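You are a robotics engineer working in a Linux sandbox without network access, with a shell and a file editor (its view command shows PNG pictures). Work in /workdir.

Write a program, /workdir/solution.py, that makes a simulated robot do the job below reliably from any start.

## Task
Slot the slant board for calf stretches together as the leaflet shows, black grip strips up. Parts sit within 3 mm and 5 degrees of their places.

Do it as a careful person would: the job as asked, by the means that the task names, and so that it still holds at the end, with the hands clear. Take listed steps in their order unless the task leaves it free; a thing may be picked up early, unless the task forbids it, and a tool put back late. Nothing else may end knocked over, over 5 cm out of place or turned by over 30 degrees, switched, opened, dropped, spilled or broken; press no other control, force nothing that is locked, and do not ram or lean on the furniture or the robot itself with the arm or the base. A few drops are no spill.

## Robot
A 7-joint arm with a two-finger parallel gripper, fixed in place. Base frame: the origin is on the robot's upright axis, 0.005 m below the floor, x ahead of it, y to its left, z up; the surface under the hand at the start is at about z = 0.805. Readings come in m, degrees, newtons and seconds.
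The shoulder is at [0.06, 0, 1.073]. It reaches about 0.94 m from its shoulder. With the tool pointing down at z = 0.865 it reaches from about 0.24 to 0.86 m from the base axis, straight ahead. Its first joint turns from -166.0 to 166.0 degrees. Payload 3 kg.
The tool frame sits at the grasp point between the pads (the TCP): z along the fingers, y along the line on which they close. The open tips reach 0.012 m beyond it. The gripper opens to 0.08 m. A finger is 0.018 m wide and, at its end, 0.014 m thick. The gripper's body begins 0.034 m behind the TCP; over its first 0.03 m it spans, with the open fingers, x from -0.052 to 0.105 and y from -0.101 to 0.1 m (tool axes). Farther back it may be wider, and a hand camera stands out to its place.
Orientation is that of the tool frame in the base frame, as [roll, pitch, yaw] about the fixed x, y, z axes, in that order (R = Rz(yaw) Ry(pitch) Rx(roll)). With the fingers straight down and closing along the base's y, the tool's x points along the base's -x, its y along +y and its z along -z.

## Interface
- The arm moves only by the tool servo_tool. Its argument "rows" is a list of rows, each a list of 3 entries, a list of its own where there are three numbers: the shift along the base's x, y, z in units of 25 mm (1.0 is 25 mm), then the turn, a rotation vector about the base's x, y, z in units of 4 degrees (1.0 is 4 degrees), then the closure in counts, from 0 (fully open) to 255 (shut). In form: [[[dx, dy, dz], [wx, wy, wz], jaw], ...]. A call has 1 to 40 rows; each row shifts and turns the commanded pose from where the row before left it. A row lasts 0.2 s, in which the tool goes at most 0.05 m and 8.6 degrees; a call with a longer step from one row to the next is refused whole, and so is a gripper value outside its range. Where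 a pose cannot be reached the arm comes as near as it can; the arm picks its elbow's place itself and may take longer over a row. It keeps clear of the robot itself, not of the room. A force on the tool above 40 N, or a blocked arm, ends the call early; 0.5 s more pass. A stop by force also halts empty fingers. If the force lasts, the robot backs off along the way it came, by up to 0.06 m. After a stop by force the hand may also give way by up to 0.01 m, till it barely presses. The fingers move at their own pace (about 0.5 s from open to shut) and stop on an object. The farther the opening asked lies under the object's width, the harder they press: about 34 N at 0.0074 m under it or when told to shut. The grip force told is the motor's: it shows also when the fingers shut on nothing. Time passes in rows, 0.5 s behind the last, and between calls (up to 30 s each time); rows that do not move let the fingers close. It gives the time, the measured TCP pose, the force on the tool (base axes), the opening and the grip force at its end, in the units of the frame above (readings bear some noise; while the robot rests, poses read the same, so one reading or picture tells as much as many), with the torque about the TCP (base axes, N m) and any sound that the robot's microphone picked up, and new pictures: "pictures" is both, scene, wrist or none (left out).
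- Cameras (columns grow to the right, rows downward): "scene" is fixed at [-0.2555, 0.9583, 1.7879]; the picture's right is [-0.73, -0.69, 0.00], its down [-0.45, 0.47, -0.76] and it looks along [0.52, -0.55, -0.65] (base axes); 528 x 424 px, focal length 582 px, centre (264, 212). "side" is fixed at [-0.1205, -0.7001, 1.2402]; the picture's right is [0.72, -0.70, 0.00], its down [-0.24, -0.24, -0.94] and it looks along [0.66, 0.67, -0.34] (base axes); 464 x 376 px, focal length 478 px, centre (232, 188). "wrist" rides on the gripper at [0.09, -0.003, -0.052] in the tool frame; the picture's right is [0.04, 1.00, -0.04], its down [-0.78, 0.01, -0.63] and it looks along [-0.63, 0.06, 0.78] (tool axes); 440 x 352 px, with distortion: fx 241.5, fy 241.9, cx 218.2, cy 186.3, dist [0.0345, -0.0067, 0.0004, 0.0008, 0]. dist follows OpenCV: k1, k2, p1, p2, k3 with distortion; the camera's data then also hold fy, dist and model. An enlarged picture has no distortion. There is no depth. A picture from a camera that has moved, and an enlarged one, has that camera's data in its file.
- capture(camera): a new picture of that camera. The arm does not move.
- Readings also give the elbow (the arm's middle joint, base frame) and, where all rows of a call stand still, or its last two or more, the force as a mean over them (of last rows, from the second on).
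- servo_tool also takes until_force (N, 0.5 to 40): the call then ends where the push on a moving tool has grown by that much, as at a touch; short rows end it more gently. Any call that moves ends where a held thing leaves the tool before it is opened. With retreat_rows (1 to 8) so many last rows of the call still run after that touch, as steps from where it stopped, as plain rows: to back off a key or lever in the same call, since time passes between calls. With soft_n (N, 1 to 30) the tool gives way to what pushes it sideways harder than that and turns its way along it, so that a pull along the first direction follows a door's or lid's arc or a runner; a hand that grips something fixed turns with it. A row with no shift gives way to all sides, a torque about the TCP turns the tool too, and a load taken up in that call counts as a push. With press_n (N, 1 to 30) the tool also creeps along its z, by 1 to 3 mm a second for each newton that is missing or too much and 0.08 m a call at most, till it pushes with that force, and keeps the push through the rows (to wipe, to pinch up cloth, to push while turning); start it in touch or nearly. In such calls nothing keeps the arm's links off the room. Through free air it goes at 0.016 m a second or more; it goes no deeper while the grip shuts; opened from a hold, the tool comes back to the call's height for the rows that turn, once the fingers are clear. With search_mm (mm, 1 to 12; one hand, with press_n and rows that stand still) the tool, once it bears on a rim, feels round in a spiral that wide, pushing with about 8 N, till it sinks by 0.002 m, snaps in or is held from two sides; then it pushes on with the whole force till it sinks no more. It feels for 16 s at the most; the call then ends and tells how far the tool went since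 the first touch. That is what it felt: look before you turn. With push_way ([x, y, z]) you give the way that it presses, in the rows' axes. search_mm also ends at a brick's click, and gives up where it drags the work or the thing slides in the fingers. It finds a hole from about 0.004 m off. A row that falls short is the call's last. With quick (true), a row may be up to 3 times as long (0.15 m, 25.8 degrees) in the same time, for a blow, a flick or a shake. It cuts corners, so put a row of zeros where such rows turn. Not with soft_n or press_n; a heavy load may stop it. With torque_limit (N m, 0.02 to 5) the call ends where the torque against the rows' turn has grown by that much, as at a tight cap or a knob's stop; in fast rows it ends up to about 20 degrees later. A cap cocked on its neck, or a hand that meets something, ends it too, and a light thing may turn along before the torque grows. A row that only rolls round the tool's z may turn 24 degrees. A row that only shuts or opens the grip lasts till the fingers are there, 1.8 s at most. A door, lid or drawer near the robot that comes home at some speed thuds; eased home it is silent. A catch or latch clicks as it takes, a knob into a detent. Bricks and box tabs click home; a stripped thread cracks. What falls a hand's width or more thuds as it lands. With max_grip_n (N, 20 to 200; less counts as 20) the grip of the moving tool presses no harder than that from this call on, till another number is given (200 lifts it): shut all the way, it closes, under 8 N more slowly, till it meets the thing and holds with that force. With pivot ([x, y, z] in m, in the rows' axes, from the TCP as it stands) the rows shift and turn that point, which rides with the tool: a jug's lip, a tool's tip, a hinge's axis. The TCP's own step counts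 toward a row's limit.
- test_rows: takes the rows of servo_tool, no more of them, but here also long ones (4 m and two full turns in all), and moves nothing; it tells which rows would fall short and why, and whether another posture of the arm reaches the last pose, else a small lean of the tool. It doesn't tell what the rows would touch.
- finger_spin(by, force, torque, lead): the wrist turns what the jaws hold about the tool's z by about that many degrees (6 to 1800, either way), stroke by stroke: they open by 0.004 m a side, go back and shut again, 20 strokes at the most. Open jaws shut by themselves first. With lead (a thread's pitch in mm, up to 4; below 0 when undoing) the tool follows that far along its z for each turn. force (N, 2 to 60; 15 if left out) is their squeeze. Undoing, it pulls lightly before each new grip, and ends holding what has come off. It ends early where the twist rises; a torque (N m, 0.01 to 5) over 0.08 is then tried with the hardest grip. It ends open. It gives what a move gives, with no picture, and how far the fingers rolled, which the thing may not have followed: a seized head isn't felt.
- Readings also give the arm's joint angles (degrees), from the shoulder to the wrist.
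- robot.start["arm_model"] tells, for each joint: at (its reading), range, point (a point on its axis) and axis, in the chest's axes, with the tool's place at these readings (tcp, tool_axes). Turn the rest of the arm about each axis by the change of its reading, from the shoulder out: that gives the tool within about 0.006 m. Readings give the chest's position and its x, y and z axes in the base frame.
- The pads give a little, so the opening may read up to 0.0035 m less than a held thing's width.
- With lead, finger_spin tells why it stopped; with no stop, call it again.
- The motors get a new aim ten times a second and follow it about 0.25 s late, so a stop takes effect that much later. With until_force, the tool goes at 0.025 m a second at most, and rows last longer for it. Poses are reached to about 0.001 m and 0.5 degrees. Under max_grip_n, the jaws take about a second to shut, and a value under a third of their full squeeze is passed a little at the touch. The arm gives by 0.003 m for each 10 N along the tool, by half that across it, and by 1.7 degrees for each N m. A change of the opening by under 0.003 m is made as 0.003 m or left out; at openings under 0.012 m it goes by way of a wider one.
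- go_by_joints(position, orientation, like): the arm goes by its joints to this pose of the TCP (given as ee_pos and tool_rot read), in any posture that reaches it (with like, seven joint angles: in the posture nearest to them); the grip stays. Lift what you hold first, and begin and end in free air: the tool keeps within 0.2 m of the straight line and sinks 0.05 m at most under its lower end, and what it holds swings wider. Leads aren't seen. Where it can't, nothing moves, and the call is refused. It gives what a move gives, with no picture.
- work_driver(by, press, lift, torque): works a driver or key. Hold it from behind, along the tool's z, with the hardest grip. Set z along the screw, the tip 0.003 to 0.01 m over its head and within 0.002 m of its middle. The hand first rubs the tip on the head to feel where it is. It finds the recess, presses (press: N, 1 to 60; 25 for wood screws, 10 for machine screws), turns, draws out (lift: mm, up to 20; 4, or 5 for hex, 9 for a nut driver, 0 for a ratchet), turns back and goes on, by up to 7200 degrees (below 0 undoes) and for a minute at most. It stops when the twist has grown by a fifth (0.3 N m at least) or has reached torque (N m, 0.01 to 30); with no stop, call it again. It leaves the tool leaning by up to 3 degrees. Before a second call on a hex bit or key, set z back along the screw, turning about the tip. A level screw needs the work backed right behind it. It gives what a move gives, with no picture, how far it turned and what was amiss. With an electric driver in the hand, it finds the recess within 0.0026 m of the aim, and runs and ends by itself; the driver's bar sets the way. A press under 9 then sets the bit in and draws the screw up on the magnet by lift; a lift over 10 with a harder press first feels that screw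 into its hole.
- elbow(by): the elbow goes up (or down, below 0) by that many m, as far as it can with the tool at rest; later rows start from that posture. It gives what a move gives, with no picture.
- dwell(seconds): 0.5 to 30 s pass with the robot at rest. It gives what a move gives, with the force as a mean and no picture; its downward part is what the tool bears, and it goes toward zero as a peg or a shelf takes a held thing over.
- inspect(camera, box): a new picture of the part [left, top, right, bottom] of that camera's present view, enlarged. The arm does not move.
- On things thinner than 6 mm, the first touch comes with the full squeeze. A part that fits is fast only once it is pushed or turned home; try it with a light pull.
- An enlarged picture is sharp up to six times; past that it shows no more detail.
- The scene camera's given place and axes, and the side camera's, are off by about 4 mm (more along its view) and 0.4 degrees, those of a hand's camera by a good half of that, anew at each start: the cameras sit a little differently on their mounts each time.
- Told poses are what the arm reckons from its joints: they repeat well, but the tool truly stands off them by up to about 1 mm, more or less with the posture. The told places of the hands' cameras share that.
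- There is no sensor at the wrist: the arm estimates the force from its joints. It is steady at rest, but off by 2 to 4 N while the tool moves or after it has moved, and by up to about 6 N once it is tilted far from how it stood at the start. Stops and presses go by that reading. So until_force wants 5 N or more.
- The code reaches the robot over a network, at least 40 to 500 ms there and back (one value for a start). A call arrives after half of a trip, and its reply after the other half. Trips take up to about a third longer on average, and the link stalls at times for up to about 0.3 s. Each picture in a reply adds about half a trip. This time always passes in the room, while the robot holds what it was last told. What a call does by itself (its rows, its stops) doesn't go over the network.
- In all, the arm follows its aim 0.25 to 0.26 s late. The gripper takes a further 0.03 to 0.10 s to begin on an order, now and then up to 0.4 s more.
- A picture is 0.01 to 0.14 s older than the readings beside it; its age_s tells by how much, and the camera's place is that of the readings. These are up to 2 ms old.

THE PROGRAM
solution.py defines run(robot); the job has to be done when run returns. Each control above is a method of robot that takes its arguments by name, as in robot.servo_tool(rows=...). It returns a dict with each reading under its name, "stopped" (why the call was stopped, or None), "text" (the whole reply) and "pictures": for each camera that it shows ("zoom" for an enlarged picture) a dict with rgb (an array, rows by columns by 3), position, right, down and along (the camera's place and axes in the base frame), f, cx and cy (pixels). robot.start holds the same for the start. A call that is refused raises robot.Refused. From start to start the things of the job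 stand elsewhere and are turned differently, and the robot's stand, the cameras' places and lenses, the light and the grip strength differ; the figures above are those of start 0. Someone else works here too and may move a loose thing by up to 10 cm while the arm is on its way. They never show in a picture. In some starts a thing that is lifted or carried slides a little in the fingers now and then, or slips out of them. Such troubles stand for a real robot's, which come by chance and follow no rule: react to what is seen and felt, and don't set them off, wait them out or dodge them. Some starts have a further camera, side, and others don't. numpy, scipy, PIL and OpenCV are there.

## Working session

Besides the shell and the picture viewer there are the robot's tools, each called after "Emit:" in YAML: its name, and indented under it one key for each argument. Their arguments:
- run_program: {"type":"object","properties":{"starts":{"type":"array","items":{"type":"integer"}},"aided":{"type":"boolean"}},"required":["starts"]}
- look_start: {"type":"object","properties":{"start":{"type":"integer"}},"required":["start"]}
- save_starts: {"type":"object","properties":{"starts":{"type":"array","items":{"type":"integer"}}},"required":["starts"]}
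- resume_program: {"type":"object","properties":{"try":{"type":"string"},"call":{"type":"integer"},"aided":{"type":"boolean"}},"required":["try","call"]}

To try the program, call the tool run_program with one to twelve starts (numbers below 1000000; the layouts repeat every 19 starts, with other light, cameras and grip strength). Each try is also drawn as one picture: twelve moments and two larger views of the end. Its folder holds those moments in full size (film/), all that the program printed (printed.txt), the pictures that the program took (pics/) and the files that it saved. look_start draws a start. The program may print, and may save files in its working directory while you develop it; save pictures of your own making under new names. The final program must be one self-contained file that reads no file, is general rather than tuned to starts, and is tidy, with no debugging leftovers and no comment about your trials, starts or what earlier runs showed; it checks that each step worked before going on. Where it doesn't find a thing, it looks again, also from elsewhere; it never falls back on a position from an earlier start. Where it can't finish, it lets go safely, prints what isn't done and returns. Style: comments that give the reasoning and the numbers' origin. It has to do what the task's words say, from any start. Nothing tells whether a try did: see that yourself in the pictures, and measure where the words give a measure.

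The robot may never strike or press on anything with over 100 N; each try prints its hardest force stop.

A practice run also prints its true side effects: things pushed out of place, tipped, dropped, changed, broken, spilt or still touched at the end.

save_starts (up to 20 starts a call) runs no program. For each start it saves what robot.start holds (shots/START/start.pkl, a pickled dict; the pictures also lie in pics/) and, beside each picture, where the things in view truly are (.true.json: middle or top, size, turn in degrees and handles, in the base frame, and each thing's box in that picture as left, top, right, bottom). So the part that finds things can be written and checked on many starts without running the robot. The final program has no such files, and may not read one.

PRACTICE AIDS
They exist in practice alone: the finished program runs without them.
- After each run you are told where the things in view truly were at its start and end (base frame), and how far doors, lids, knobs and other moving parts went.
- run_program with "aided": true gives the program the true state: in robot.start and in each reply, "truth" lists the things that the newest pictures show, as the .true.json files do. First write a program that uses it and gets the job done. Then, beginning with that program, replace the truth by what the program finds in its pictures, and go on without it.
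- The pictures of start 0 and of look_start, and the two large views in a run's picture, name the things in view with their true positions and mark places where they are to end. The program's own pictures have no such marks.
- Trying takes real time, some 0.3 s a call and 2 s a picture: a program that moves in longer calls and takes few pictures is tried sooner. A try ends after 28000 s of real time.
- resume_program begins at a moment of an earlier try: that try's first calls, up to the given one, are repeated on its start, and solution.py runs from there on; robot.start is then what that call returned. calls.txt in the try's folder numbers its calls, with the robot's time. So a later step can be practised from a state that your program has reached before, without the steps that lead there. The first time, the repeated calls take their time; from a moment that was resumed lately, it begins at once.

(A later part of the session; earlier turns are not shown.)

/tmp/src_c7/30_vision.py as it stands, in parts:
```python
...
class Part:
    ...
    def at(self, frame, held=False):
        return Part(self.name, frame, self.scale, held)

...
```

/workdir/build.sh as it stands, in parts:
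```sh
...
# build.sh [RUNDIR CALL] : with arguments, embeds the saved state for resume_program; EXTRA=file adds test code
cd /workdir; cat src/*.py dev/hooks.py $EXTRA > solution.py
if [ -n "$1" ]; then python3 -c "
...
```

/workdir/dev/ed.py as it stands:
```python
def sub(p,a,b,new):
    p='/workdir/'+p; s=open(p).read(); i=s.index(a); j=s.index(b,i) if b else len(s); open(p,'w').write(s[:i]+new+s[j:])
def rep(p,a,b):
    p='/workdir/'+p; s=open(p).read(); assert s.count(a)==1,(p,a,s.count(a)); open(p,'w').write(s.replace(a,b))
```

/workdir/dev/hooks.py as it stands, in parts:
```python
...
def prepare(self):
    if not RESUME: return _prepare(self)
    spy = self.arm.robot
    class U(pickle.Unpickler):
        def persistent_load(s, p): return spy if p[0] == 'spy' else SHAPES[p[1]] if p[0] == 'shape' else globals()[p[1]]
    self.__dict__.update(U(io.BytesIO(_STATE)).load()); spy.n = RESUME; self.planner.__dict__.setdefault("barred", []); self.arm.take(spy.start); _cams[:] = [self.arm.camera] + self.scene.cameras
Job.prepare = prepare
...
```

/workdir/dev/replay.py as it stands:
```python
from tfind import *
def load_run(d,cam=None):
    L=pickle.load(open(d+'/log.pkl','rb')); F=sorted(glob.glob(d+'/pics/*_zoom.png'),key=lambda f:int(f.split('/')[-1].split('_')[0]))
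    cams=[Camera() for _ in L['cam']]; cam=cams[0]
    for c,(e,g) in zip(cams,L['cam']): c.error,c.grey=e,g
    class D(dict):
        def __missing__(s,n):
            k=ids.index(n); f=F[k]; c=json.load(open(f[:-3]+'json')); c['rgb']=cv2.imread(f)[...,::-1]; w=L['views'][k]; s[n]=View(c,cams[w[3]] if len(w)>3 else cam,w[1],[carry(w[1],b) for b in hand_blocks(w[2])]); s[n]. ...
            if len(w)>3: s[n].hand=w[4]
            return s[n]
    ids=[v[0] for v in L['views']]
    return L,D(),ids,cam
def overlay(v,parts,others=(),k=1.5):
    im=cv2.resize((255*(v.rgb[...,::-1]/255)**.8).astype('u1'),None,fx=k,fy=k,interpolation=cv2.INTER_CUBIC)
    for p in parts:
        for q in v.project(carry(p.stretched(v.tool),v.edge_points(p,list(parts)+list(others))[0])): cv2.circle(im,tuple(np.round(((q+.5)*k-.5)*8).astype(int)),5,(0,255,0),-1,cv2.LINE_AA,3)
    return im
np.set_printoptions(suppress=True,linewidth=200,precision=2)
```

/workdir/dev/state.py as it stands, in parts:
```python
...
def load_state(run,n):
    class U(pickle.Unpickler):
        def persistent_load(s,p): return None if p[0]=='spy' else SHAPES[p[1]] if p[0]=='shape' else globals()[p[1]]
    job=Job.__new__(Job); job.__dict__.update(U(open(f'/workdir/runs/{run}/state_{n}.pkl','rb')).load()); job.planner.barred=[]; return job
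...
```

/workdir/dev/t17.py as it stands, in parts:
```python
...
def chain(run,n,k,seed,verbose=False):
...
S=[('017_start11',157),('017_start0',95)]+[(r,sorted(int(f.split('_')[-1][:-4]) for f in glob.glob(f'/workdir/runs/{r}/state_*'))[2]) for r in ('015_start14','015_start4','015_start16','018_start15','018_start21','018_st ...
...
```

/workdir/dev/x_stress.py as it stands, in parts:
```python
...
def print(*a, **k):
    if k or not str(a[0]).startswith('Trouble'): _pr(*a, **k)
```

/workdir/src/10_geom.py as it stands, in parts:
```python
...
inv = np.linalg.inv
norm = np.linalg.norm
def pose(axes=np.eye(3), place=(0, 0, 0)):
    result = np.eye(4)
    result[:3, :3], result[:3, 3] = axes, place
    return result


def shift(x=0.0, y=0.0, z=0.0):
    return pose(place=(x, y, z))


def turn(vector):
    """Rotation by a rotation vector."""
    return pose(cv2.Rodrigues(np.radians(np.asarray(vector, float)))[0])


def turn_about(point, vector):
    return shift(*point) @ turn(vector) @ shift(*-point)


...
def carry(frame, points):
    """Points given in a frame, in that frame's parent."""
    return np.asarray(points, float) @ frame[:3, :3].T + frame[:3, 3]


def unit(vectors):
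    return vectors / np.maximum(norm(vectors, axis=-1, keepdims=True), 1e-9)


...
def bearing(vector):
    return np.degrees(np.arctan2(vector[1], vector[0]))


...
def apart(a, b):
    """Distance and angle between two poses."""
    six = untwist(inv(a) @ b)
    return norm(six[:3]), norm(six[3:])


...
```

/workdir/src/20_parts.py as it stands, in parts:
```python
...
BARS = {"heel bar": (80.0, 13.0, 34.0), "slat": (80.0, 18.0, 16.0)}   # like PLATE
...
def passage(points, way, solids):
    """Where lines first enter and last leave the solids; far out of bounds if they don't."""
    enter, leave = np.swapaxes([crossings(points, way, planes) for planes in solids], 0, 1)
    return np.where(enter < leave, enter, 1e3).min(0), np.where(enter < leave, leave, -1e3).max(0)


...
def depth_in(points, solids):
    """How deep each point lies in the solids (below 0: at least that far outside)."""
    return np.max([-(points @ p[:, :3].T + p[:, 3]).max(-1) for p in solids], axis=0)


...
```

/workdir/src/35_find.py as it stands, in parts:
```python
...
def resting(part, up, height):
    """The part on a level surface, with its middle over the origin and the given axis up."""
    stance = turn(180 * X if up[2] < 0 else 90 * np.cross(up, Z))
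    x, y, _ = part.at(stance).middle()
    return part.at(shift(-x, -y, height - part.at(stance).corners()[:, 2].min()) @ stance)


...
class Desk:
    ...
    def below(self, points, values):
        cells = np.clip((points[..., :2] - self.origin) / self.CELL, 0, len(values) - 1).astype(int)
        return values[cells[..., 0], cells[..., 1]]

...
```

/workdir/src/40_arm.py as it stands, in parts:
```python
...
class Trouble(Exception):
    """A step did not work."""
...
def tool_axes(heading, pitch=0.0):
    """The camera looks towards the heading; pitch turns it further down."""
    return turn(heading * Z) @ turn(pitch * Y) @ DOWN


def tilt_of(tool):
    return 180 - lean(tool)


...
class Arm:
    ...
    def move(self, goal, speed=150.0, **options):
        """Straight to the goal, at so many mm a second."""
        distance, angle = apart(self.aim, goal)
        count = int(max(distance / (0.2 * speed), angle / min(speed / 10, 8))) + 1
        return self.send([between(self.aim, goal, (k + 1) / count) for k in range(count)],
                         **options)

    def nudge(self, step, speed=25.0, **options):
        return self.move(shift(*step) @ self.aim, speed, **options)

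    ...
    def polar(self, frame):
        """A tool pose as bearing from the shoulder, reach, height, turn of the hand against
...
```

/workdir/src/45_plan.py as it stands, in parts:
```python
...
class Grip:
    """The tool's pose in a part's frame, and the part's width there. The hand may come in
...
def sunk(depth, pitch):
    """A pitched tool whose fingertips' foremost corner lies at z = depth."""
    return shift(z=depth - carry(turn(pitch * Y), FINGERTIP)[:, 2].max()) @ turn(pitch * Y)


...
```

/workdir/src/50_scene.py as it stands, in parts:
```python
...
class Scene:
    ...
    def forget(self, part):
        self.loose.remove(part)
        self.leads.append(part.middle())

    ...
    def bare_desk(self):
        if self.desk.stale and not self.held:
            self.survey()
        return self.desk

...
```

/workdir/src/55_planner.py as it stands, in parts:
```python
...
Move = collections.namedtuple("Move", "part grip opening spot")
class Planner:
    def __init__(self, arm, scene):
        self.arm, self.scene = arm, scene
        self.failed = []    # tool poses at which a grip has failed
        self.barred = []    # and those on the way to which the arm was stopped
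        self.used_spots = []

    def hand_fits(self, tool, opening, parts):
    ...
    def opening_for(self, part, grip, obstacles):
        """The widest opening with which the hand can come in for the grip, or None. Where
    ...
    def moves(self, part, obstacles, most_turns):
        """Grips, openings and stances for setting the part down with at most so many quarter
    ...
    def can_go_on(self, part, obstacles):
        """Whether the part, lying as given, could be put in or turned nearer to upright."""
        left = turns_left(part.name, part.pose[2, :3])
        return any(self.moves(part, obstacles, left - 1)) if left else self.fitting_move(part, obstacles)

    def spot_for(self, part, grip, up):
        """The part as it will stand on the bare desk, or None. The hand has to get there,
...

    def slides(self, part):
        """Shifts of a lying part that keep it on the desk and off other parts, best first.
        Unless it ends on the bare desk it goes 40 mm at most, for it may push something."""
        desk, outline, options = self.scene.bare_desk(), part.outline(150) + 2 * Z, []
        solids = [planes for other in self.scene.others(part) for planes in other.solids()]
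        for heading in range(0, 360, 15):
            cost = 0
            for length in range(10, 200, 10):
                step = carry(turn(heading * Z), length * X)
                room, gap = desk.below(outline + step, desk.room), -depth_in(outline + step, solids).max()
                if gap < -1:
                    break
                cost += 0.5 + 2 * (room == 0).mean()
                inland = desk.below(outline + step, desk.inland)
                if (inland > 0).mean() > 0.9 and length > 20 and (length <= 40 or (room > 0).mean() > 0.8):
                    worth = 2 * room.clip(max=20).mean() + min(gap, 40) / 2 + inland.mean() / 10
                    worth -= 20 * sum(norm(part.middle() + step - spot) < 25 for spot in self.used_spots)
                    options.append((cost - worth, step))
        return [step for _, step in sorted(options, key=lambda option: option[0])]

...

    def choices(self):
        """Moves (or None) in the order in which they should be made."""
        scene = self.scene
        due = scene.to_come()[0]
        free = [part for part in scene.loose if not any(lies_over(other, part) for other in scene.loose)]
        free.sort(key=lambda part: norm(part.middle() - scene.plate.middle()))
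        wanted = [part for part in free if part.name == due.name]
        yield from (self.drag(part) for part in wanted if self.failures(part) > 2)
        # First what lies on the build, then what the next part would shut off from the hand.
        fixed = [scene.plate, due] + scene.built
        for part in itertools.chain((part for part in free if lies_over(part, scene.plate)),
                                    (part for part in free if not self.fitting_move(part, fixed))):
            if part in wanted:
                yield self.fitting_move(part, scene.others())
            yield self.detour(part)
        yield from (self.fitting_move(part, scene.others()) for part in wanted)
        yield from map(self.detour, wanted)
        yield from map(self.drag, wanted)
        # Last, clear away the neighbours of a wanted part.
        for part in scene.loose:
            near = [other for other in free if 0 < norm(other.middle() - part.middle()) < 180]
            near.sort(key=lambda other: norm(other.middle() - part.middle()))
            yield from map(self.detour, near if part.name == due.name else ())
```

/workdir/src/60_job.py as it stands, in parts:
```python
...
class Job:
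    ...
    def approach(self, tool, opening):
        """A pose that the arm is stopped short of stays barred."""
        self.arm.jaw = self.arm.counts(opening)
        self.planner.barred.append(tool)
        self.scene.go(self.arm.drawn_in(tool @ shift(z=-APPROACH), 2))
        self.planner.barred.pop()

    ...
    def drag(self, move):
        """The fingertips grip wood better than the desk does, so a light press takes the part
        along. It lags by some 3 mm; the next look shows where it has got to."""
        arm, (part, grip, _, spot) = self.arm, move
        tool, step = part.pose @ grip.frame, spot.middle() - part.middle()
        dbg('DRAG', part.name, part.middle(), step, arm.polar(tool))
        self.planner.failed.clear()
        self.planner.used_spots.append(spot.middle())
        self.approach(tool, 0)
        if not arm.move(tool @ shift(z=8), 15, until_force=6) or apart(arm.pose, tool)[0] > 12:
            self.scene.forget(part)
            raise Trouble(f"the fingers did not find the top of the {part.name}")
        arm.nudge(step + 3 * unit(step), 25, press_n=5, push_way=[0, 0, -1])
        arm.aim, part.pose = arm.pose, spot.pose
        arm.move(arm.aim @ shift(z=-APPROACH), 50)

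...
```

```bash
cd /workdir; cat dev/ed.py; cat dev/state.py; cat dev/t33.py; sed -n 1,400p src/20_parts.py
```

```text
def sub(p,a,b,new):
    p='/workdir/'+p; s=open(p).read(); i=s.index(a); j=s.index(b,i) if b else len(s); open(p,'w').write(s[:i]+new+s[j:])
def rep(p,a,b):
    p='/workdir/'+p; s=open(p).read(); assert s.count(a)==1,(p,a,s.count(a)); open(p,'w').write(s.replace(a,b))
from replay import *
import io
def dbg(*a): pass
for f in ('40_arm','45_plan','50_scene','55_planner','60_job'): exec(compile(open(f'/workdir/src/{f}.py').read(),f,'exec'))
def load_state(run,n):
    class U(pickle.Unpickler):
        def persistent_load(s,p): return None if p[0]=='spy' else SHAPES[p[1]] if p[0]=='shape' else globals()[p[1]]
    job=Job.__new__(Job); job.__dict__.update(U(open(f'/workdir/runs/{run}/state_{n}.pkl','rb')).load()); job.planner.barred=[]; return job
def raw_views(run,job,first,last):
    """views by the index of their picture files (no log needed)"""
    F=sorted(glob.glob(f'/workdir/runs/{run}/pics/*_zoom.png'),key=lambda f:int(f.split('/')[-1].split('_')[0])); V=[]
    for f in F[first:last]:
        c=json.load(open(f[:-3]+'json')); c['rgb']=cv2.imread(f)[...,::-1]; tool=camera_pose(c)@inv(job.arm.mount)
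        V.append(View(c,job.arm.camera,tool,[carry(tool,b) for b in hand_blocks(80)],420)); V[-1].id=0
    return V
from t17 import *
import signal,traceback
def h(*a): raise TimeoutError
signal.signal(signal.SIGALRM,h)
for k in map(int,sys.argv[2:]):
    print(k,end=' ')
    for run,n in S:
        for seed in range(int(sys.argv[1])):
            signal.alarm(60)
            try: print(chain(run,n,k,seed),end=' ',flush=True)
            except TimeoutError as e: print('TIMEOUT',[f.name for f in traceback.extract_tb(e.__traceback__)][1:5],end=' ',flush=True)
        print('|',end=' ')
    print()

# --------------------------------------------------------------------------------------
# The kit. Sizes are nominal (measured in calibrated pictures); all parts share one scale,
# which is measured on the plate. In a part's frame x is its length, y the way that the
# jaws close on it, and z up.
# --------------------------------------------------------------------------------------

PLATE = (145.0, 85.0, 20.0)     # half length, half width, thickness
BOARD = 6.0                     # half thickness of ribs and wedges
CUT = 6.5                       # half width of every slot and notch
TAB = 12.0                      # depth of a rib's tab
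GAUGE = 55.0                    # notches and holes lie this far from a part's middle
BEVEL = 0.4                     # radius of the parts' edges
# Rib: place of its slot on the plate, half length of the tab, height, depth of notches.
RIBS = {"tall rib": (85.0, 36.0, 85.0, 42.5), "low rib": (-50.0, 22.0, 46.0, 23.0)}
WEDGE_HALF, WEDGE_LOW, SLOPE = 130.0, 33.7, 20.0
WEDGE_NOTCHES = ((-50.0, 23.0), (85.0, 43.0))       # place and height
PEGS = (16.0, 56.0, 106.0, 156.0, 206.0, 256.0)     # along the slope, from its low end
PEG_RADIUS, PEG_LENGTH, HOLE_RADIUS = 3.95, 12.0, 4.7
BARS = {"heel bar": (80.0, 13.0, 34.0), "slat": (80.0, 18.0, 16.0)}   # like PLATE
STRIP = (44.0, 11.0)            # half length and half width of a slat's grip strip
FELT = 8.0                      # thickness of the felt boards that parts are laid out on


def on_slope(along):
    """Frame on a wedge's sloping edge: x uphill, z along the pegs."""
    return shift(-WEDGE_HALF, 0, WEDGE_LOW) @ turn(-SLOPE * Y) @ shift(along)


def slope_height(x):
    return WEDGE_LOW + (x + WEDGE_HALF) * np.tan(np.radians(SLOPE))


def rectangle(u0, u1, v0, v1):
    return [(u0, v0), (u1, v0), (u1, v1), (u0, v1)]


def box(xs, ys, zs):
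    return np.array(list(itertools.product(xs, ys, zs)), float)


def hull(corners):
    """Planes (outward normal, offset) that bound a convex solid."""
    return np.unique(ConvexHull(corners).equations.round(6), axis=0)


def crossings(points, ways, planes, skin=0.0):
    """Where lines enter and leave a convex solid. Those that miss it leave before they enter."""
    outside = points @ planes[:, :3].T + planes[:, 3] + skin
    rate = ways @ planes[:, :3].T
    rate[abs(rate) < 1e-9] = 1e-9
    crossing = -outside / rate
    return np.where(rate < 0, crossing, -np.inf).max(-1), np.where(rate > 0, crossing, np.inf).min(-1)


def passage(points, way, solids):
    """Where lines first enter and last leave the solids; far out of bounds if they don't."""
    enter, leave = np.swapaxes([crossings(points, way, planes) for planes in solids], 0, 1)
    return np.where(enter < leave, enter, 1e3).min(0), np.where(enter < leave, leave, -1e3).max(0)


def hidden(points, eye, solids, skin=0.35):
    """Which points have one of the convex solids between them and the eye.

    The solids are shrunk by a skin, so that they don't hide their own near side."""
    result = np.zeros(len(points), bool)
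    for planes in solids:
        enter, leave = crossings(points, eye - points, planes, skin)
        result |= enter.clip(0) < leave.clip(max=1)
    return result


def depth_in(points, solids):
    """How deep each point lies in the solids (below 0: at least that far outside)."""
    return np.max([-(points @ p[:, :3].T + p[:, 3]).max(-1) for p in solids], axis=0)


# Kinds of edge. Any straight line in the room passes for a lengthwise edge; a part is told
# by its short and round ones. Creases (between two faces that both show) may be faint.
LONG, SHORT, ROUND, CREASE = range(4)
WALNUT, PALE, TEAL, BLACK = range(4)


class Shape:
    """What a camera can see of a part: points on its edges and on its coloured faces."""

    SPACING = 2.5

    def __init__(self):
        # An edge point is a row: place, tangent, the normals of its two faces, the way to
        # its darker side if that is known, the signed radius if it is a peg's outline, and
        # its kind.
        self.edges = np.zeros((0, 17))
        self.patches = np.zeros((0, 6))     # place and normal
        self.colours = np.zeros(0, int)
        self.solids, self.pegs, self.lines = [], [], []
        self.corners = np.zeros((0, 3))

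    def line(self, start, end, face_a, face_b, dark=0 * Z, radius=0.0):
        start, end = np.array(start, float), np.array(end, float)
        length = norm(end - start)
        # Corners blur into the next edge, so the points keep 1.5 mm from them.
        along = np.linspace(1.5, length - 1.5, max(int(length / self.SPACING), 3))
        kind = ROUND if radius else LONG if abs(end - start)[0] > 30 else SHORT
        if length > 40:
            self.lines.append((start, end, np.add(face_a, face_b)))
        rest = np.r_[unit(end - start), face_a, face_b, dark, radius, kind]
        points = start + along[:, None] * unit(end - start)
        self.edges = np.r_[self.edges, np.c_[points, np.tile(rest, (len(along), 1))]]

    def outline(self, profile, half):
        """Edges of a board cut to an anticlockwise profile in x and z."""
        points = np.array([(x, 0, z) for x, z in profile], float)
        ends = np.roll(points, -1, axis=0)
        normals = np.cross(unit(ends - points), -Y)
        for i, (point, end) in enumerate(zip(points, ends)):
            self.line(point - half * Y, point + half * Y, normals[i], normals[i - 1])
            for side in (-Y, Y):
                self.line(point + half * side, end + half * side, normals[i], side)

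    def block(self, profile, half):
        corners = np.array([(x, y, z) for x, z in profile for y in (-half, half)], float)
        self.solids.append(hull(corners))
        self.corners = np.r_[self.corners, corners]

    def dark_rectangle(self, x, half_x, half_y):
        corners = [(u, v, 0) for u, v in rectangle(x - half_x, x + half_x, -half_y, half_y)]
        for start, end in zip(corners, corners[1:] + corners[:1]):
            self.line(start, end, Z, Z, np.cross(Z, unit(np.subtract(end, start))))

    def hole(self, x, z, face):
        angles = np.arange(20) * np.pi / 10
        out = np.c_[np.cos(angles), np.sin(angles), 0 * angles]
        rim = np.c_[(x, 0, z) + HOLE_RADIUS * out, np.cross(Z, out),
                    np.tile(np.r_[face, face], (20, 1)), -out,
                    np.tile([0, ROUND], (20, 1))]
        self.edges = np.r_[self.edges, rim]

    def paint(self, colour, normal, points):
        rows = np.c_[points, np.tile(normal, (len(points), 1))]
        self.patches = np.r_[self.patches, rows]
        self.colours = np.r_[self.colours, [colour] * len(points)]

    def edges_from(self, eye):
        """The edge points that show from the eye, their tangents, dark sides and kinds."""
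        points, tangents, face_a, face_b, dark, radius, kind = np.split(
            self.edges, (3, 6, 9, 12, 15, 16), axis=1)
        sight = unit(eye - points)
        across = unit(np.cross(tangents, sight))
        facing_a, facing_b, ridge = dot(face_a, sight), dot(face_b, sight), face_a + face_b
        rim = facing_a * facing_b < 0
        crease = ~rim & (dot(face_a, face_b) < 0.9)
        outward = across * np.sign(dot(across, ridge))[:, None]
        points = points + across * radius
        # A crease next to a face seen edge-on can't be told from that face's outline.
        shows = rim | (radius[:, 0] != 0) | (np.minimum(facing_a, facing_b) > 0.22)
        shows &= abs(dot(tangents, sight)) < 0.93
        shows[shows] = ~hidden(points[shows], eye, self.solids)
        points = points + BEVEL * (rim[:, None] * (outward - ridge)
                                   - 0.3 * crease[:, None] * ridge)
        kind = np.where(crease, CREASE, kind[:, 0])
        return points[shows], tangents[shows], dark[shows], kind[shows]


def plate_shape():
    """Origin in the middle of the top; x leads away from the teal stripe."""
    length, width, thickness = PLATE
    shape = Shape()
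    shape.outline(rectangle(-length, length, -thickness, 0), width)
    shape.block(rectangle(-length, length, -thickness, 0), width)
    # Its foot melts into its shadow; of the long top edges every third point is enough.
    shape.edges = shape.edges[shape.edges[:, 2] > -thickness][::3]
    for x, tab, _, _ in RIBS.values():
        shape.dark_rectangle(x, CUT, tab + 0.5)
    shape.line((-134.3, -width, 0), (-134.3, width, 0), Z, Z)
    shape.paint(TEAL, Z, box([-139.5], np.linspace(-75, 75, 12), [0]))
    shape.paint(WALNUT, Z, box([-120, -80, -20, 45, 110, 135], [-75, 0, 75], [0]))
    return shape


def rib_shape(name):
    """Origin in the middle of the shoulders, which come to rest on the plate."""
    _, tab, top, depth = RIBS[name]
    end, inner, outer, floor = 77.0, GAUGE - CUT, GAUGE + CUT, top - depth
    half = [(tab, -TAB), (tab, 0), (end, 0), (end, top), (outer, top), (outer, floor),
            (inner, floor), (inner, top)]
    shape = Shape()
    shape.outline(half + [(-x, z) for x, z in half[::-1]], BOARD)
    for limits in ((-end, end, 0, floor), (-inner, inner, 0, top), (outer, end, 0, top),
                   (-end, -outer, 0, top), (-tab, tab, -TAB, floor)):
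        shape.block(rectangle(*limits), BOARD)
    xs = [-70, -40, -20, 0, 20, 40, 70]
    shape.paint(WALNUT, Z, box(xs, [0], [top]))
    for side in (-1, 1):
        shape.paint(WALNUT, side * Y, box(xs, [side * BOARD], [10, top - 8]))
    return shape


def wedge_shape():
    """Origin in the middle of the foot; x leads to the high end."""
    end = WEDGE_HALF
    (low_x, low_z), (high_x, high_z) = WEDGE_NOTCHES
    profile = [(-end, 0)]
    for x, z in WEDGE_NOTCHES:
        profile += [(x - CUT, 0), (x - CUT, z), (x + CUT, z), (x + CUT, 0)]
    shape = Shape()
    shape.outline(profile + [(end, 0), (end, slope_height(end)), (-end, WEDGE_LOW)], BOARD)
    for x0, x1, z in ((-end, low_x - CUT, 0), (low_x + CUT, high_x - CUT, 0),
                      (high_x + CUT, end, 0), (-end, 0, low_z), (0, end, high_z)):
        shape.block([(x0, z), (x1, z), (x1, slope_height(x1)), (x0, slope_height(x0))], BOARD)
    for along in PEGS:
        # The last 2 mm of a peg are tapered.
        foot, neck, tip = carry(on_slope(along), box([0], [0], [0, 10, PEG_LENGTH]))
        shape.corners = np.r_[shape.corners, [tip]]
        sides = [-PEG_RADIUS, PEG_RADIUS]
        shape.pegs.append(hull(carry(on_slope(along), box(sides, sides, [0, PEG_LENGTH]))))
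        for side in (-1, 1):
            shape.line(foot, neck, 0 * Z, 0 * Z, radius=side * PEG_RADIUS)
    xs = np.array([-120, -95, -70, -25, 5, 35, 60, 105, 122])
    shape.paint(PALE, on_slope(0)[:3, 2], np.c_[xs, 0 * xs, slope_height(xs)])
    for side in (-1, 1):
        for zs in (0 * xs + 10, slope_height(xs) - 10):
            shape.paint(PALE, side * Y, np.c_[xs, 0 * xs + side * BOARD, zs])
    return shape


def bar_shape(name):
    """Origin in the middle of the top."""
    length, width, height = BARS[name]
    shape = Shape()
    shape.outline(rectangle(-length, length, -height, 0), width)
    shape.block(rectangle(-length, length, -height, 0), width)
    for x in (-GAUGE, GAUGE):
        shape.hole(x, 0, Z)
        shape.hole(x, -height, -Z)
    colour = PALE if name == "slat" else TEAL
    xs, ys = [-72, -40, -20, 0, 20, 40, 72], [-width / 2, width / 2]
    if name == "slat":
        shape.dark_rectangle(0, *STRIP)
        shape.paint(BLACK, Z, box([-36, -18, 0, 18, 36], [-5, 5], [0]))
        shape.paint(PALE, Z, box([-72, -64, 64, 72], ys, [0]))
        shape.paint(PALE, Z, box([-30, 0, 30], [-14.5, 14.5], [0]))
    else:
        shape.paint(colour, Z, box(xs, ys, [0]))
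    shape.paint(colour, -Z, box(xs, ys, [-height]))
    for side in (-1, 1):
        shape.paint(colour, side * Y, box(xs, [side * width], [-height / 2]))
    return shape


SHAPES = {"plate": plate_shape(), "wedge": wedge_shape(),
          **{name: rib_shape(name) for name in RIBS},
          **{name: bar_shape(name) for name in BARS}}

# The hand, in the tool's frame. A finger is 14.5 thick over its last 18 mm, then it flares.
TIP, FINGER, FINGER_HALF_WIDTH, FULLY_OPEN = 12.0, 14.5, 9.0, 80.0
FINGERTIP = box([-FINGER_HALF_WIDTH, FINGER_HALF_WIDTH], [0], [TIP])
PAD = box(range(-8, 9, 2), [0], range(-5, 12, 2))   # a point for every 4 square mm
# The camera on its stalk, with the 6 mm by which it may sit off on its bracket.
CAMERA_BLOCK = np.r_[box([64, 120], [-26, 26], [-87, -37]), box([28], [0], [-92])]


def hand_blocks(opening):
    """Corners of the convex blocks that make up body, wrist, the box on the hand's back and
    the fingers."""
    blocks = [np.r_[box([-21, 21], [-102, 102], [-34]), box([-32, 32], [-103, 103], [-85, -105])],
              box([-55, 55], [-55, 55], [-260, -105]), box([-54, -20], [-46, 46], [-70, -41])]
    for side in (-1, 1):
        pad, xs = opening / 2, [-FINGER_HALF_WIDTH, FINGER_HALF_WIDTH]
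        tip_ys = [side * pad, side * (pad + FINGER)]
        blocks.append(box(xs, tip_ys, [TIP - 19, TIP]))
        blocks.append(np.r_[box(xs, tip_ys, [TIP - 19]),
                            box([-11, 11], [side * (pad + 10), side * (pad + 27)], [-36, -24])])
    return blocks


def skin_points(corners, spacing):
    """Points all over a convex block."""
    points = []
    for triangle in corners[ConvexHull(corners).simplices]:
        steps = np.linspace(0, 1, int(norm(triangle - np.roll(triangle, 1, 0), axis=1).max() / spacing) + 2)
        shares = box(steps, steps, [0])[:, :2]
        points.append(triangle[0] + shares[shares.sum(1) < 1.001] @ (triangle[1:] - triangle[0]))
    points = np.concatenate(points)
    return np.r_[corners, points[np.unique(points // spacing, axis=0, return_index=True)[1]]]


@functools.lru_cache(maxsize=None)
def hand_points(opening):
    """Points all over the hand and its camera; close together on the fingers."""
    return np.concatenate([skin_points(block, np.interp(block[:, 2].max(), (-105, -40, -7), (20, 8, 4.5)))
                           for block in hand_blocks(opening) + [CAMERA_BLOCK]])
```

```bash
cd /workdir/dev; cat > /tmp/e.py <<'EOF'
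from ed import *
sub('src/55_planner.py','    def slides(self, part):','    def choices(self):','''    def slides(self, part, headings):
        """Shifts of a lying part that keep it on the desk and off other parts, best first.
        Unless it heads for the bare desk it goes 40 mm at most, for it may push something."""
        desk, outline, options = self.scene.bare_desk(), part.outline(150) + 2 * Z, []
        solids = [planes for other in self.scene.others(part) for planes in other.solids()]
        for heading in headings:
            cost, way = 0, carry(turn(heading * Z), X)
            front = outline @ way > part.middle() @ way
            for length in range(10, 200, 10):
                step = length * way
                room, gap = desk.below(outline + step, desk.room), -depth_in(outline + step, solids).max()
                if gap < -1:
                    break
                cost += 0.5 + 2 * (room == 0).mean()
                inland = desk.below(outline + step, desk.inland)
                if (inland > 0).mean() > 0.9 and length > 20 and (length <= 40 or (room[front] > 0).mean() > 0.8):
                    worth = 2 * room.clip(max=20).mean() + min(gap, 40) / 2 + inland.mean() / 10
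                    worth -= 20 * sum(norm(part.middle() + step - spot) < 25 for spot in self.used_spots)
                    options.append((cost - worth, step))
        return [step for _, step in sorted(options, key=lambda option: option[0])]

    def touches(self, part, point):
        """The ways for the shut fingertips to get to a point at the part, most upright first."""
        tools = [shift(*point) @ tool_axes(heading) @ sunk(0, pitch)
                 for pitch in (0, 20, -20, 30, -30, 40, -40) for heading in range(0, 360, 15)]
        tools.sort(key=lambda tool: 5 * tilt_of(tool) + abs(self.arm.polar(tool)[3] - 20))
        grips = [Grip(inv(part.pose) @ tool, 0) for tool in tools]
        return [grip for grip in grips if self.opening_for(part, grip, self.scene.others())]

    def drag(self, part):
        """A move that slides a lying part to where there is room, under the shut fingertips.
        A bar may be stuck in a gap, so it is rather pushed from one end."""
        others, middle = self.scene.others(part), part.middle()
        (below,), (above,) = passage(middle[None], Z, part.solids())
        if not 0 < above - below < 45:
            return None
        ends = [unit(side * part.pose[:3, 0] * (1, 1, 0)) for side in (1, -1) if part.name in BARS]
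        ways = [(middle - (BARS[part.name][0] * part.scale + 20) * way, [bearing(way)]) for way in ends]
        ways.append((middle + above * Z, range(0, 360, 15)))
        # Once it is off what it leans on, it will lie on the nearest of its faces.
        up = max(np.r_[part.pose[:3, :3].T, -part.pose[:3, :3].T], key=lambda axis: axis[2])
        level = turn_about(middle, unit(np.cross(up, Z)) * np.degrees(np.arccos(min(up[2], 1))))
        # If no slide promises a grip, any change is better than none.
        for choosy, (point, headings) in itertools.product((True, False), ways):
            grips = self.touches(part, point)
            for step in self.slides(part, headings)[:80] if grips else ():
                stages = [part.at(shift(*share * step) @ part.pose) for share in (1, 0.75, 0.5, 0.25)]
                if not choosy or self.can_go_on(part.at(shift(*step) @ level @ part.pose), others):
                    for grip in grips:
                        if all(self.opening_for(stage, grip, others) for stage in stages):
                            return Move(part, grip, 0, stages[0])
        return None

''')
EOF
PYTHONPATH=. python3 /tmp/e.py; cat > t35.py <<'EOF'
from state import *
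import time
np.set_printoptions(precision=0,suppress=True,linewidth=200)
for r,n,mid,up in (('028_start114',789,0,0),('028_start116',947,(560.3,248.9,819.4),0)):
    job=load_state(r,n); sc=job.scene; sc.desk.stale=False; pl=job.planner
    part=[p for p in sc.loose if p.name=='slat'][0]
    if mid: part.pose=shift(*(mid-part.middle()))@part.pose
    print(part.middle(),part.pose[:3,0]*100,'plate',sc.plate.middle(),sc.table)
    middle=part.middle()
    for side in (1,-1):
        way=unit(side*part.pose[:3,0]*(1,1,0)); g=pl.touches(part,middle-100*way)
        print(way*100,len(g),[job.arm.polar(part.pose@x.frame)[3:6] for x in g[:3]],[round(norm(s)) for s in pl.slides(part,[bearing(way)])])
    print('top',len(pl.touches(part,middle+9*Z)))
    t=time.time(); m=pl.drag(part); print(m and (m.spot.middle()-middle,(part.pose@m.grip.frame)[:3,3],job.arm.polar(part.pose@m.grip.frame)),time.time()-t)
EOF
python3 t35.py
```

```text
[534. -46. 814.] [-99. -16.   0.] plate [499. 128. 815.] 805.5552836537829
[-99. -16.   0.] 12 [array([18., -6., 19.]), array([ 3., -1., 20.]), array([138.,   0.,   0.])] [30, 40, 60, 70, 80]
[99. 16. -0.] 1 [array([-51.,  15.,  13.])] [190, 180, 170, 160, 150, 140, 130, 120, 70, 110, 100, 60, 90, 80, 50, 40, 30]
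top 2
(array([-39.,  -6.,   0.]), array([637., -29., 828.]), array([ -3., 577., 828., 123.,  17.,  11.,   0.])) 2.261467456817627
[560. 249. 819.] [-80. -59.   1.] plate [453. 374. 810.] 798.4357188861734
[-80. -59.   0.] 13 [array([17., -6., 19.]), array([152.,   0.,   0.]), array([17., -9., 29.])] [30]
[80. 59. -0.] 5 [array([ 51.,  15., -13.]), array([66., 18., -8.]), array([-54.,  24.,  18.])] [190, 180, 170, 160, 150, 140, 130, 120, 80, 110, 90, 60, 100, 70, 40, 30]
top 3
(array([ 39., -10.,   0.]), array([560., 249., 848.]), array([ 26., 559., 848., -56.,  33.,  22.,   0.])) 4.901030778884888
```

```bash
cd /workdir/dev; cat > /tmp/e.py <<'EOF'
from ed import *
rep('src/55_planner.py','for pitch in (0, 20, -20, 30, -30, 40, -40) for','for pitch in (0, 20, -20, 40, -40, 55, -55) for')
EOF
PYTHONPATH=. python3 /tmp/e.py; python3 t35.py; cat t17.py; cat x_one.py
```

```text
[534. -46. 814.] [-99. -16.   0.] plate [499. 128. 815.] 805.5552836537829
[-99. -16.   0.] 12 [array([18., -6., 19.]), array([ 3., -1., 20.]), array([138.,   0.,   0.])] [30, 40, 60, 70, 80]
[99. 16. -0.] 1 [array([-51.,  15.,  13.])] [190, 180, 170, 160, 150, 140, 130, 120, 70, 110, 100, 60, 90, 80, 50, 40, 30]
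top 0
(array([-39.,  -6.,   0.]), array([637., -29., 828.]), array([ -3., 577., 828., 123.,  17.,  11.,   0.])) 2.204336643218994
[560. 249. 819.] [-80. -59.   1.] plate [453. 374. 810.] 798.4357188861734
[-80. -59.   0.] 9 [array([17., -6., 19.]), array([152.,   0.,   0.]), array([-88.,  20.,   1.])] [30]
[80. 59. -0.] 4 [array([ 51.,  15., -13.]), array([66., 18., -8.]), array([-54.,  32.,  23.])] [190, 180, 170, 160, 150, 140, 130, 120, 80, 110, 90, 60, 100, 70, 40, 30]
top 3
(array([ 39., -10.,   0.]), array([560., 249., 848.]), array([ 26., 559., 848., -56.,  33.,  22.,   0.])) 4.681246280670166
# offline recovery chains: part of step k lies toppled on the plate / desk
from state import *
import t14
@functools.lru_cache
def desk_of(run,n):
    sc=load_state(run,n).scene; L,D,ids,cam=load_run('/workdir/runs/'+run); W=[w[0] for w in L['views'] if w[3]==0]
    return Desk([D[i] for i in W[13:25]],sc.plate,sc.table)
def chain(run,n,k,seed,verbose=False):
    st=int(run.split('start')[1]); job=load_state(run,n); sc=job.scene; P=job.planner; rng=np.random.default_rng([seed,st,k]); s=sc.scale
    sc.held=None; sc.desk=desk_of(run,n); P.failed=[]; P.used_spots=[]; sc.built=[]; sc.loose=[Part(nm,F,s) for nm,F,_ in true_poses(truth(st),s) if nm!='plate']
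    for i in range(k+1):
        due=sc.to_come()[0]; p=min([q for q in sc.loose if q.name==due.name],key=lambda q:norm(q.middle()-sc.plate.middle())); sc.loose.remove(p)
        if i<k: sc.built.append(due)
    up=[Z,Y,-Y,-Z][rng.integers(4 if p.name=='slat' else 3)]
    for _ in range(3000):
        on=k<2 and seed%2; c=carry(sc.plate.pose,np.r_[rng.uniform(-1,1,2)*((100,40) if on else (260,170)),0]); c[2]=sc.plate.pose[2,3] if on else sc.table+8*(seed%2)
        q=p.at(shift(*c)@turn(rng.uniform(0,360)*Z)@resting(p,up,0).pose)
        if all(depth_in(q.outline(200)+2*Z,o.solids()).max()<-1.5 and not lies_over(o,q) for o in sc.others()) and sc.desk.below(q.outline(),(sc.desk.room>0)|(sc.desk.clutter>0)).mean()>.8: break
    sc.loose.append(q); o='%d>'%turns_left(q.name,q.pose[2,:3]); t0=time.time()
    for _ in range(verbose or 7):
        m=next(filter(None,P.choices()),None)
        if not m: o+='!NONE'; break
        if not m.spot:
            if m.part is q: break
            sc.loose.remove(m.part); continue
        o+=('d' if not m.opening else str(turns_left(m.part.name,m.spot.pose[2,:3])) if m.part is q else m.part.name[0])
        if verbose: print(m.part.name,m.grip.frame[:3,3],round(m.grip.cost,1),round(m.grip.width),round(tilt_of(m.part.pose@m.grip.frame)),round(tilt_of(m.spot.pose@m.grip.frame)),m.spot.middle(),job.arm.wrist(m.spot.pose@m.grip.frame)[1:])
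        sc.loose.remove(m.part); sc.loose.append(m.spot); P.used_spots.append(m.spot.middle())
        if m.part is q: q=m.spot
    chain.job,chain.q=job,q
    return o+'(%d)'%(time.time()-t0)
S=[('017_start11',157),('017_start0',95)]+[(r,sorted(int(f.split('_')[-1][:-4]) for f in glob.glob(f'/workdir/runs/{r}/state_*'))[2]) for r in ('015_start14','015_start4','015_start16','018_start15','018_start21','018_start26')]
if __name__=='__main__':
    for k in map(int,sys.argv[1:]):
        print(k,' | '.join(' '.join(chain(run,n,k,seed) for seed in range(3)) for run,n in S),flush=True)

_s1 = Job.step
def _one(self):
    self.__dict__.setdefault('last', len(self.scene.built))
    _s1(self)
    if len(self.scene.built) > self.last: self.scene.steps = self.scene.steps[:len(self.scene.built)]
Job.step = _one
Job.review = lambda self: None
```

```bash
cd /workdir/dev; cat > /tmp/e.py <<'EOF'
from ed import *
rep('src/55_planner.py','for pitch in (0, 20, -20, 40, -40, 55, -55) for','for pitch in (0, 20, -20, 30, -30, 40, -40) for')
rep('src/55_planner.py','''        # If no slide promises a grip, any change is better than none.
        for choosy, (point, headings) in itertools.product((True, False), ways):
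''','''        # If no slide promises a grip, any change is better than none. A point at which the
        # part has not followed the fingers comes last.
        options = sorted(itertools.product((True, False), ways),
                         key=lambda option: sum(norm((option[1][0] - tip)[:2]) < 20 for tip in self.touched))
        for choosy, (point, headings) in options:
''')
rep('src/55_planner.py','''        self.used_spots = []
''','''        self.used_spots = []    # where parts have been set down or dragged to
        self.touched = []       # where drags have begun
''')
rep('src/60_job.py','''        along. It lags by some 3 mm; the next look shows where it has got to."""
        arm, (part, grip, _, spot) = self.arm, move
        tool, step = part.pose @ grip.frame, spot.middle() - part.middle()
''','''        along. It lags by some 3 mm; the next look shows where it has got to."""
        arm, (part, grip, _, spot) = self.arm, move
        tool, step = part.pose @ grip.frame, spot.middle() - part.middle()
        on_top = norm((tool[:3, 3] - part.middle())[:2]) < 40
''')
rep('src/60_job.py','''        self.approach(tool, 0)
        if not arm.move(tool @ shift(z=8), 15, until_force=6) or apart(arm.pose, tool)[0] > 12:
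            self.scene.forget(part)
            raise Trouble(f"the fingers did not find the top of the {part.name}")
        arm.nudge(step + 3 * unit(step), 25, press_n=5, push_way=[0, 0, -1])
''','''        self.planner.touched.append(tool[:3, 3])
        self.approach(tool, 0)
        met = arm.move(tool @ shift(z=8 * on_top), 15, until_force=6)
        if on_top and not met or apart(arm.pose, tool)[0] > 12:
            self.scene.forget(part)
            raise Trouble(f"the fingers did not get to the {part.name}")
        if on_top:
            arm.nudge(step + 3 * unit(step), 25, press_n=5, push_way=[0, 0, -1])
        else:
            arm.nudge(step + 10 * unit(step) + 2 * Z, 25, until_force=9)
''')
rep('dev/hooks.py','self.planner.__dict__.setdefault("barred", []);','self.planner.__dict__.setdefault("touched", []);')
rep('dev/state.py','job.planner.barred=[];','job.planner.barred=[]; job.planner.__dict__.setdefault("touched",[]);')
EOF
PYTHONPATH=. python3 /tmp/e.py; cd ..; EXTRA=dev/x_one.py ./build.sh runs/028_start114 752; cat build.sh; cd dev; python3 -c "
from t17 import *
np.set_printoptions(precision=0,suppress=True,linewidth=200)
r,n=S[2]; print(chain(r,n,4,0,4))"
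```

```text
#!/bin/bash
# build.sh [RUNDIR CALL] : with arguments, embeds the saved state for resume_program; EXTRA=file adds test code
cd /workdir; cat src/*.py dev/hooks.py $EXTRA > solution.py
if [ -n "$1" ]; then python3 -c "
import base64,zlib;print('import base64,zlib; RESUME = $2; _STATE = zlib.decompress(base64.b64decode(%r))'%base64.b64encode(zlib.compress(open('runs/$1/state_$2.pkl','rb').read())))" >> solution.py; fi
python3 -m py_compile solution.py
slat [30.  0. -3.] 1.7 37 0 0 [871. -76. 810.] (np.float64(61.06040739975191), np.float64(-10.02586101928874))
heel bar [-10.   5. -18.] 1.3 35 15 75 [871.  64. 885.] (np.float64(61.96478387642909), np.float64(-52.794353688345694))
heel bar [-75.   2. -18.] 3.4 35 15 15 [531. 264. 885.] (np.float64(43.07416917307962), np.float64(-93.36138933998319))
heel bar [-73.   0. -17.] 3.3 27 0 0 [731. 384. 885.] (np.float64(70.66166912257226), np.float64(195.2089549410059))
2>s111(6)Traceback (most recent call last):
  File "<string>", line 2, in <module>
    import base64,zlib;print('import base64,zlib; RESUME = 752; _STATE = zlib.decompress(base64.b64decode(%r))'%base64.b64encode(zlib.compress(open('runs/runs/028_start114/state_752.pkl','rb').read())))
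                                                                                                                                               ~~~~^^^^^^^^^^^^^^^^^^^^^^^^^^^^^^^^^^^^^^^^^^^^^
FileNotFoundError: [Errno 2] No such file or directory: 'runs/runs/028_start114/state_752.pkl'
```

Emit:
resume_program:
  try: "028_start114"
  call: 752
  aided: true

```text
start 114: the program crashed; ended at 1529 s after 0 calls; force stops 0; side effects: none; picture: runs/029_start114/film.png
truly, at the start (base frame, m): base plate middle [0.5, 0.128, 0.816], turned -78.0 degrees; low cross rib middle [0.499, -0.103, 0.846], turned 99.0 degrees; tall cross rib middle [0.509, -0.171, 0.867], turned 99.0 degrees; wedge side middle [0.653, 0.157, 0.884], turned 98.0 degrees; wedge side middle [0.726, 0.168, 0.884], turned 98.0 degrees; heel bar middle [0.505, -0.254, 0.832], turned 76.0 degrees; tread slat middle [0.444, 0.531, 0.822], turned 90.0 degrees; tread slat middle [0.443, 0.47, 0.822], turned 83.0 degrees; tread slat middle [0.41, 0.38, 0.822], turned -102.0 degrees; tread slat middle [0.453, 0.636, 0.814], turned -86.0 degrees; tread slat middle [0.556, -0.426, 0.814], turned -78.0 degrees; tread board middle [0.45, 0.454, 0.809], turned -87.0 degrees
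truly, at the end (base frame, m): 
truly, parts that move: add key slides from 0 (shut) to 2 (open) mm: -0 at the start, -0 to -0 on the way, -0 at the end; mat spray trigger turns from 0 (shut) to 20 (open) degrees: -0 at the start, -0 to -0 on the way, -0 at the end; start key slides from 0 (shut) to 2 (open) mm: -0 at the start, -0 to -0 on the way, -0 at the end; clear key slides from 0 (shut) to 2 (open) mm: -0 at the start, -0 to -0 on the way, -0 at the end; middle bench drawer slides from 0 (shut) to 360 (open) mm: 35.9 at the start, 35.9 to 35.9 on the way, 35.9 at the end; right bench drawer slides from 0 (shut) to 360 (open) mm: 0 at the start, 0 to 0 on the way, 0 at the end; left bench drawer slides from 0 (shut) to 360 (open) mm: 0 at the start, 0 to 0 on the way, 0 at the end
Traceback (most recent call last):
  File "solution.py", line 2448, in run
    try: _run(spy)
         ~~~~^^^^^
  File "solution.py", line 2372, in run
    job = Job(robot)
  File "solution.py", line 2015, in __init__
    self.arm = Arm(robot)
               ~~~^^^^^^^
  File "solution.py", line 2443, in _arminit
    else: _ainit(self, robot)
          ~~~~~~^^^^^^^^^^^^^
  File "solution.py", line 1041, in __init__
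    self.mount = inv(self.pose) @ camera_pose(pictures["wrist"])
                                              ~~~~~~~~^^^^^^^^^
KeyError: 'wrist'
```

```bash
cd /workdir; EXTRA=dev/x_one.py ./build.sh 028_start114 752; cd dev; cat > t36.py <<'EOF'
from t17 import *
np.set_printoptions(precision=0,suppress=True,linewidth=200)
r,n=S[2]
for k in (2,3):
    print(chain(r,n,4,0,k)); job,q=chain.job,chain.q; P=job.planner; sc=job.scene
    for grip,opening,up in itertools.islice(P.moves(q,sc.others(),0),8):
        model=resting(q,up,0)
        print(grip.frame[:3,3],round(grip.width),up,round(tilt_of(q.pose@grip.frame)),round(tilt_of(model.pose@grip.frame)),P.spot_for(q,grip,up))
print(len(sc.desk.spots))
d=sc.desk; im=np.dstack([d.clutter*120,d.room.clip(0,50)*5,d.inland]).astype('u1')
for p in sc.others():
    for c in ((p.outline(300)[:,:2]-d.origin)/2).astype(int): im[c[0],c[1]]=255
cv2.imwrite('/workdir/pics/a.png',im[250:750][::-1,::-1])
EOF
python3 t36.py
```

```text
slat [30.  0. -3.] 1.7 37 0 0 [871. -76. 810.] (np.float64(61.06040739975191), np.float64(-10.02586101928874))
heel bar [-10.   5. -18.] 1.3 35 15 75 [871.  64. 885.] (np.float64(61.96478387642909), np.float64(-52.794353688345694))
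2>s1(5)
[-76.   0.   0.] 27 [0. 0. 1.] 33 57 None
[-34.   0.  -7.] 27 [0. 0. 1.] 45 45 None
[-76.   0. -15.] 27 [0. 0. 1.] 45 45 None
slat [30.  0. -3.] 1.7 37 0 0 [871. -76. 810.] (np.float64(61.06040739975191), np.float64(-10.02586101928874))
heel bar [-10.   5. -18.] 1.3 35 15 75 [871.  64. 885.] (np.float64(61.96478387642909), np.float64(-52.794353688345694))
heel bar [-75.   2. -18.] 3.4 35 15 15 [531. 264. 885.] (np.float64(43.07416917307962), np.float64(-93.36138933998319))
2>s11(2)
[-76.   0.   0.] 27 [0. 0. 1.] 33 57 None
273
```

Emit:
resume_program:
  try: "028_start114"
  call: 752
  aided: true

```text
start 114: the program ran to its end; ended at 1834 s after 121 calls; force stops 0; side effects: none; picture: runs/030_start114/film.png
truly, at the start (base frame, m): base plate middle [0.5, 0.128, 0.816], turned -78.0 degrees; low cross rib middle [0.499, -0.103, 0.846], turned 99.0 degrees; tall cross rib middle [0.509, -0.171, 0.867], turned 99.0 degrees; wedge side middle [0.653, 0.157, 0.884], turned 98.0 degrees; wedge side middle [0.726, 0.168, 0.884], turned 98.0 degrees; heel bar middle [0.505, -0.254, 0.832], turned 76.0 degrees; tread slat middle [0.444, 0.531, 0.822], turned 90.0 degrees; tread slat middle [0.443, 0.47, 0.822], turned 83.0 degrees; tread slat middle [0.41, 0.38, 0.822], turned -102.0 degrees; tread slat middle [0.453, 0.636, 0.814], turned -86.0 degrees; tread slat middle [0.556, -0.426, 0.814], turned -78.0 degrees; tread board middle [0.45, 0.454, 0.809], turned -87.0 degrees
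truly, at the end (base frame, m): base plate middle [0.499, 0.127, 0.816], turned -79.0 degrees; low cross rib middle [0.489, 0.179, 0.844], turned 101.0 degrees; tall cross rib middle [0.517, 0.04, 0.865], turned 101.0 degrees; wedge side middle [0.556, 0.139, 0.897], turned -78.0 degrees; wedge side middle [0.442, 0.116, 0.897], turned -78.0 degrees; heel bar middle [0.473, 0.253, 0.884], turned 101.0 degrees; tread slat middle [0.502, 0.114, 0.926], turned 101.0 degrees; tread slat middle [0.492, 0.162, 0.908], turned 101.0 degrees; tread slat middle [0.482, 0.211, 0.89], turned -79.0 degrees; tread slat middle [0.512, 0.065, 0.944], turned -79.0 degrees; tread slat middle [0.522, 0.017, 0.962], turned -79.0 degrees; wedge board middle [0.692, 0.163, 0.818], turned -82.0 degrees; mat spray trigger middle [0.879, -0.124, 0.986], turned to -0.0 degrees (shut 0.0, open 20.0); slant board leaflet middle [0.89, 0.152, 0.938], turned -81.0 degrees
truly, parts that move: add key slides from 0 (shut) to 2 (open) mm: -0 at the start, -0 to -0 on the way, -0 at the end; start key slides from 0 (shut) to 2 (open) mm: -0 at the start, -0 to -0 on the way, -0 at the end; middle bench drawer slides from 0 (shut) to 360 (open) mm: 35.9 at the start, 35.9 to 35.9 on the way, 35.9 at the end; clear key slides from 0 (shut) to 2 (open) mm: -0 at the start, -0 to -0 on the way, -0 at the end; mat spray trigger turns from 0 (shut) to 20 (open) degrees: -0 at the start, -0 to -0 on the way, -0 at the end
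Trouble: the slat is not where it was seen.
Trouble: the desk is not where the slat was to be set down.
The slant board is put together.
```

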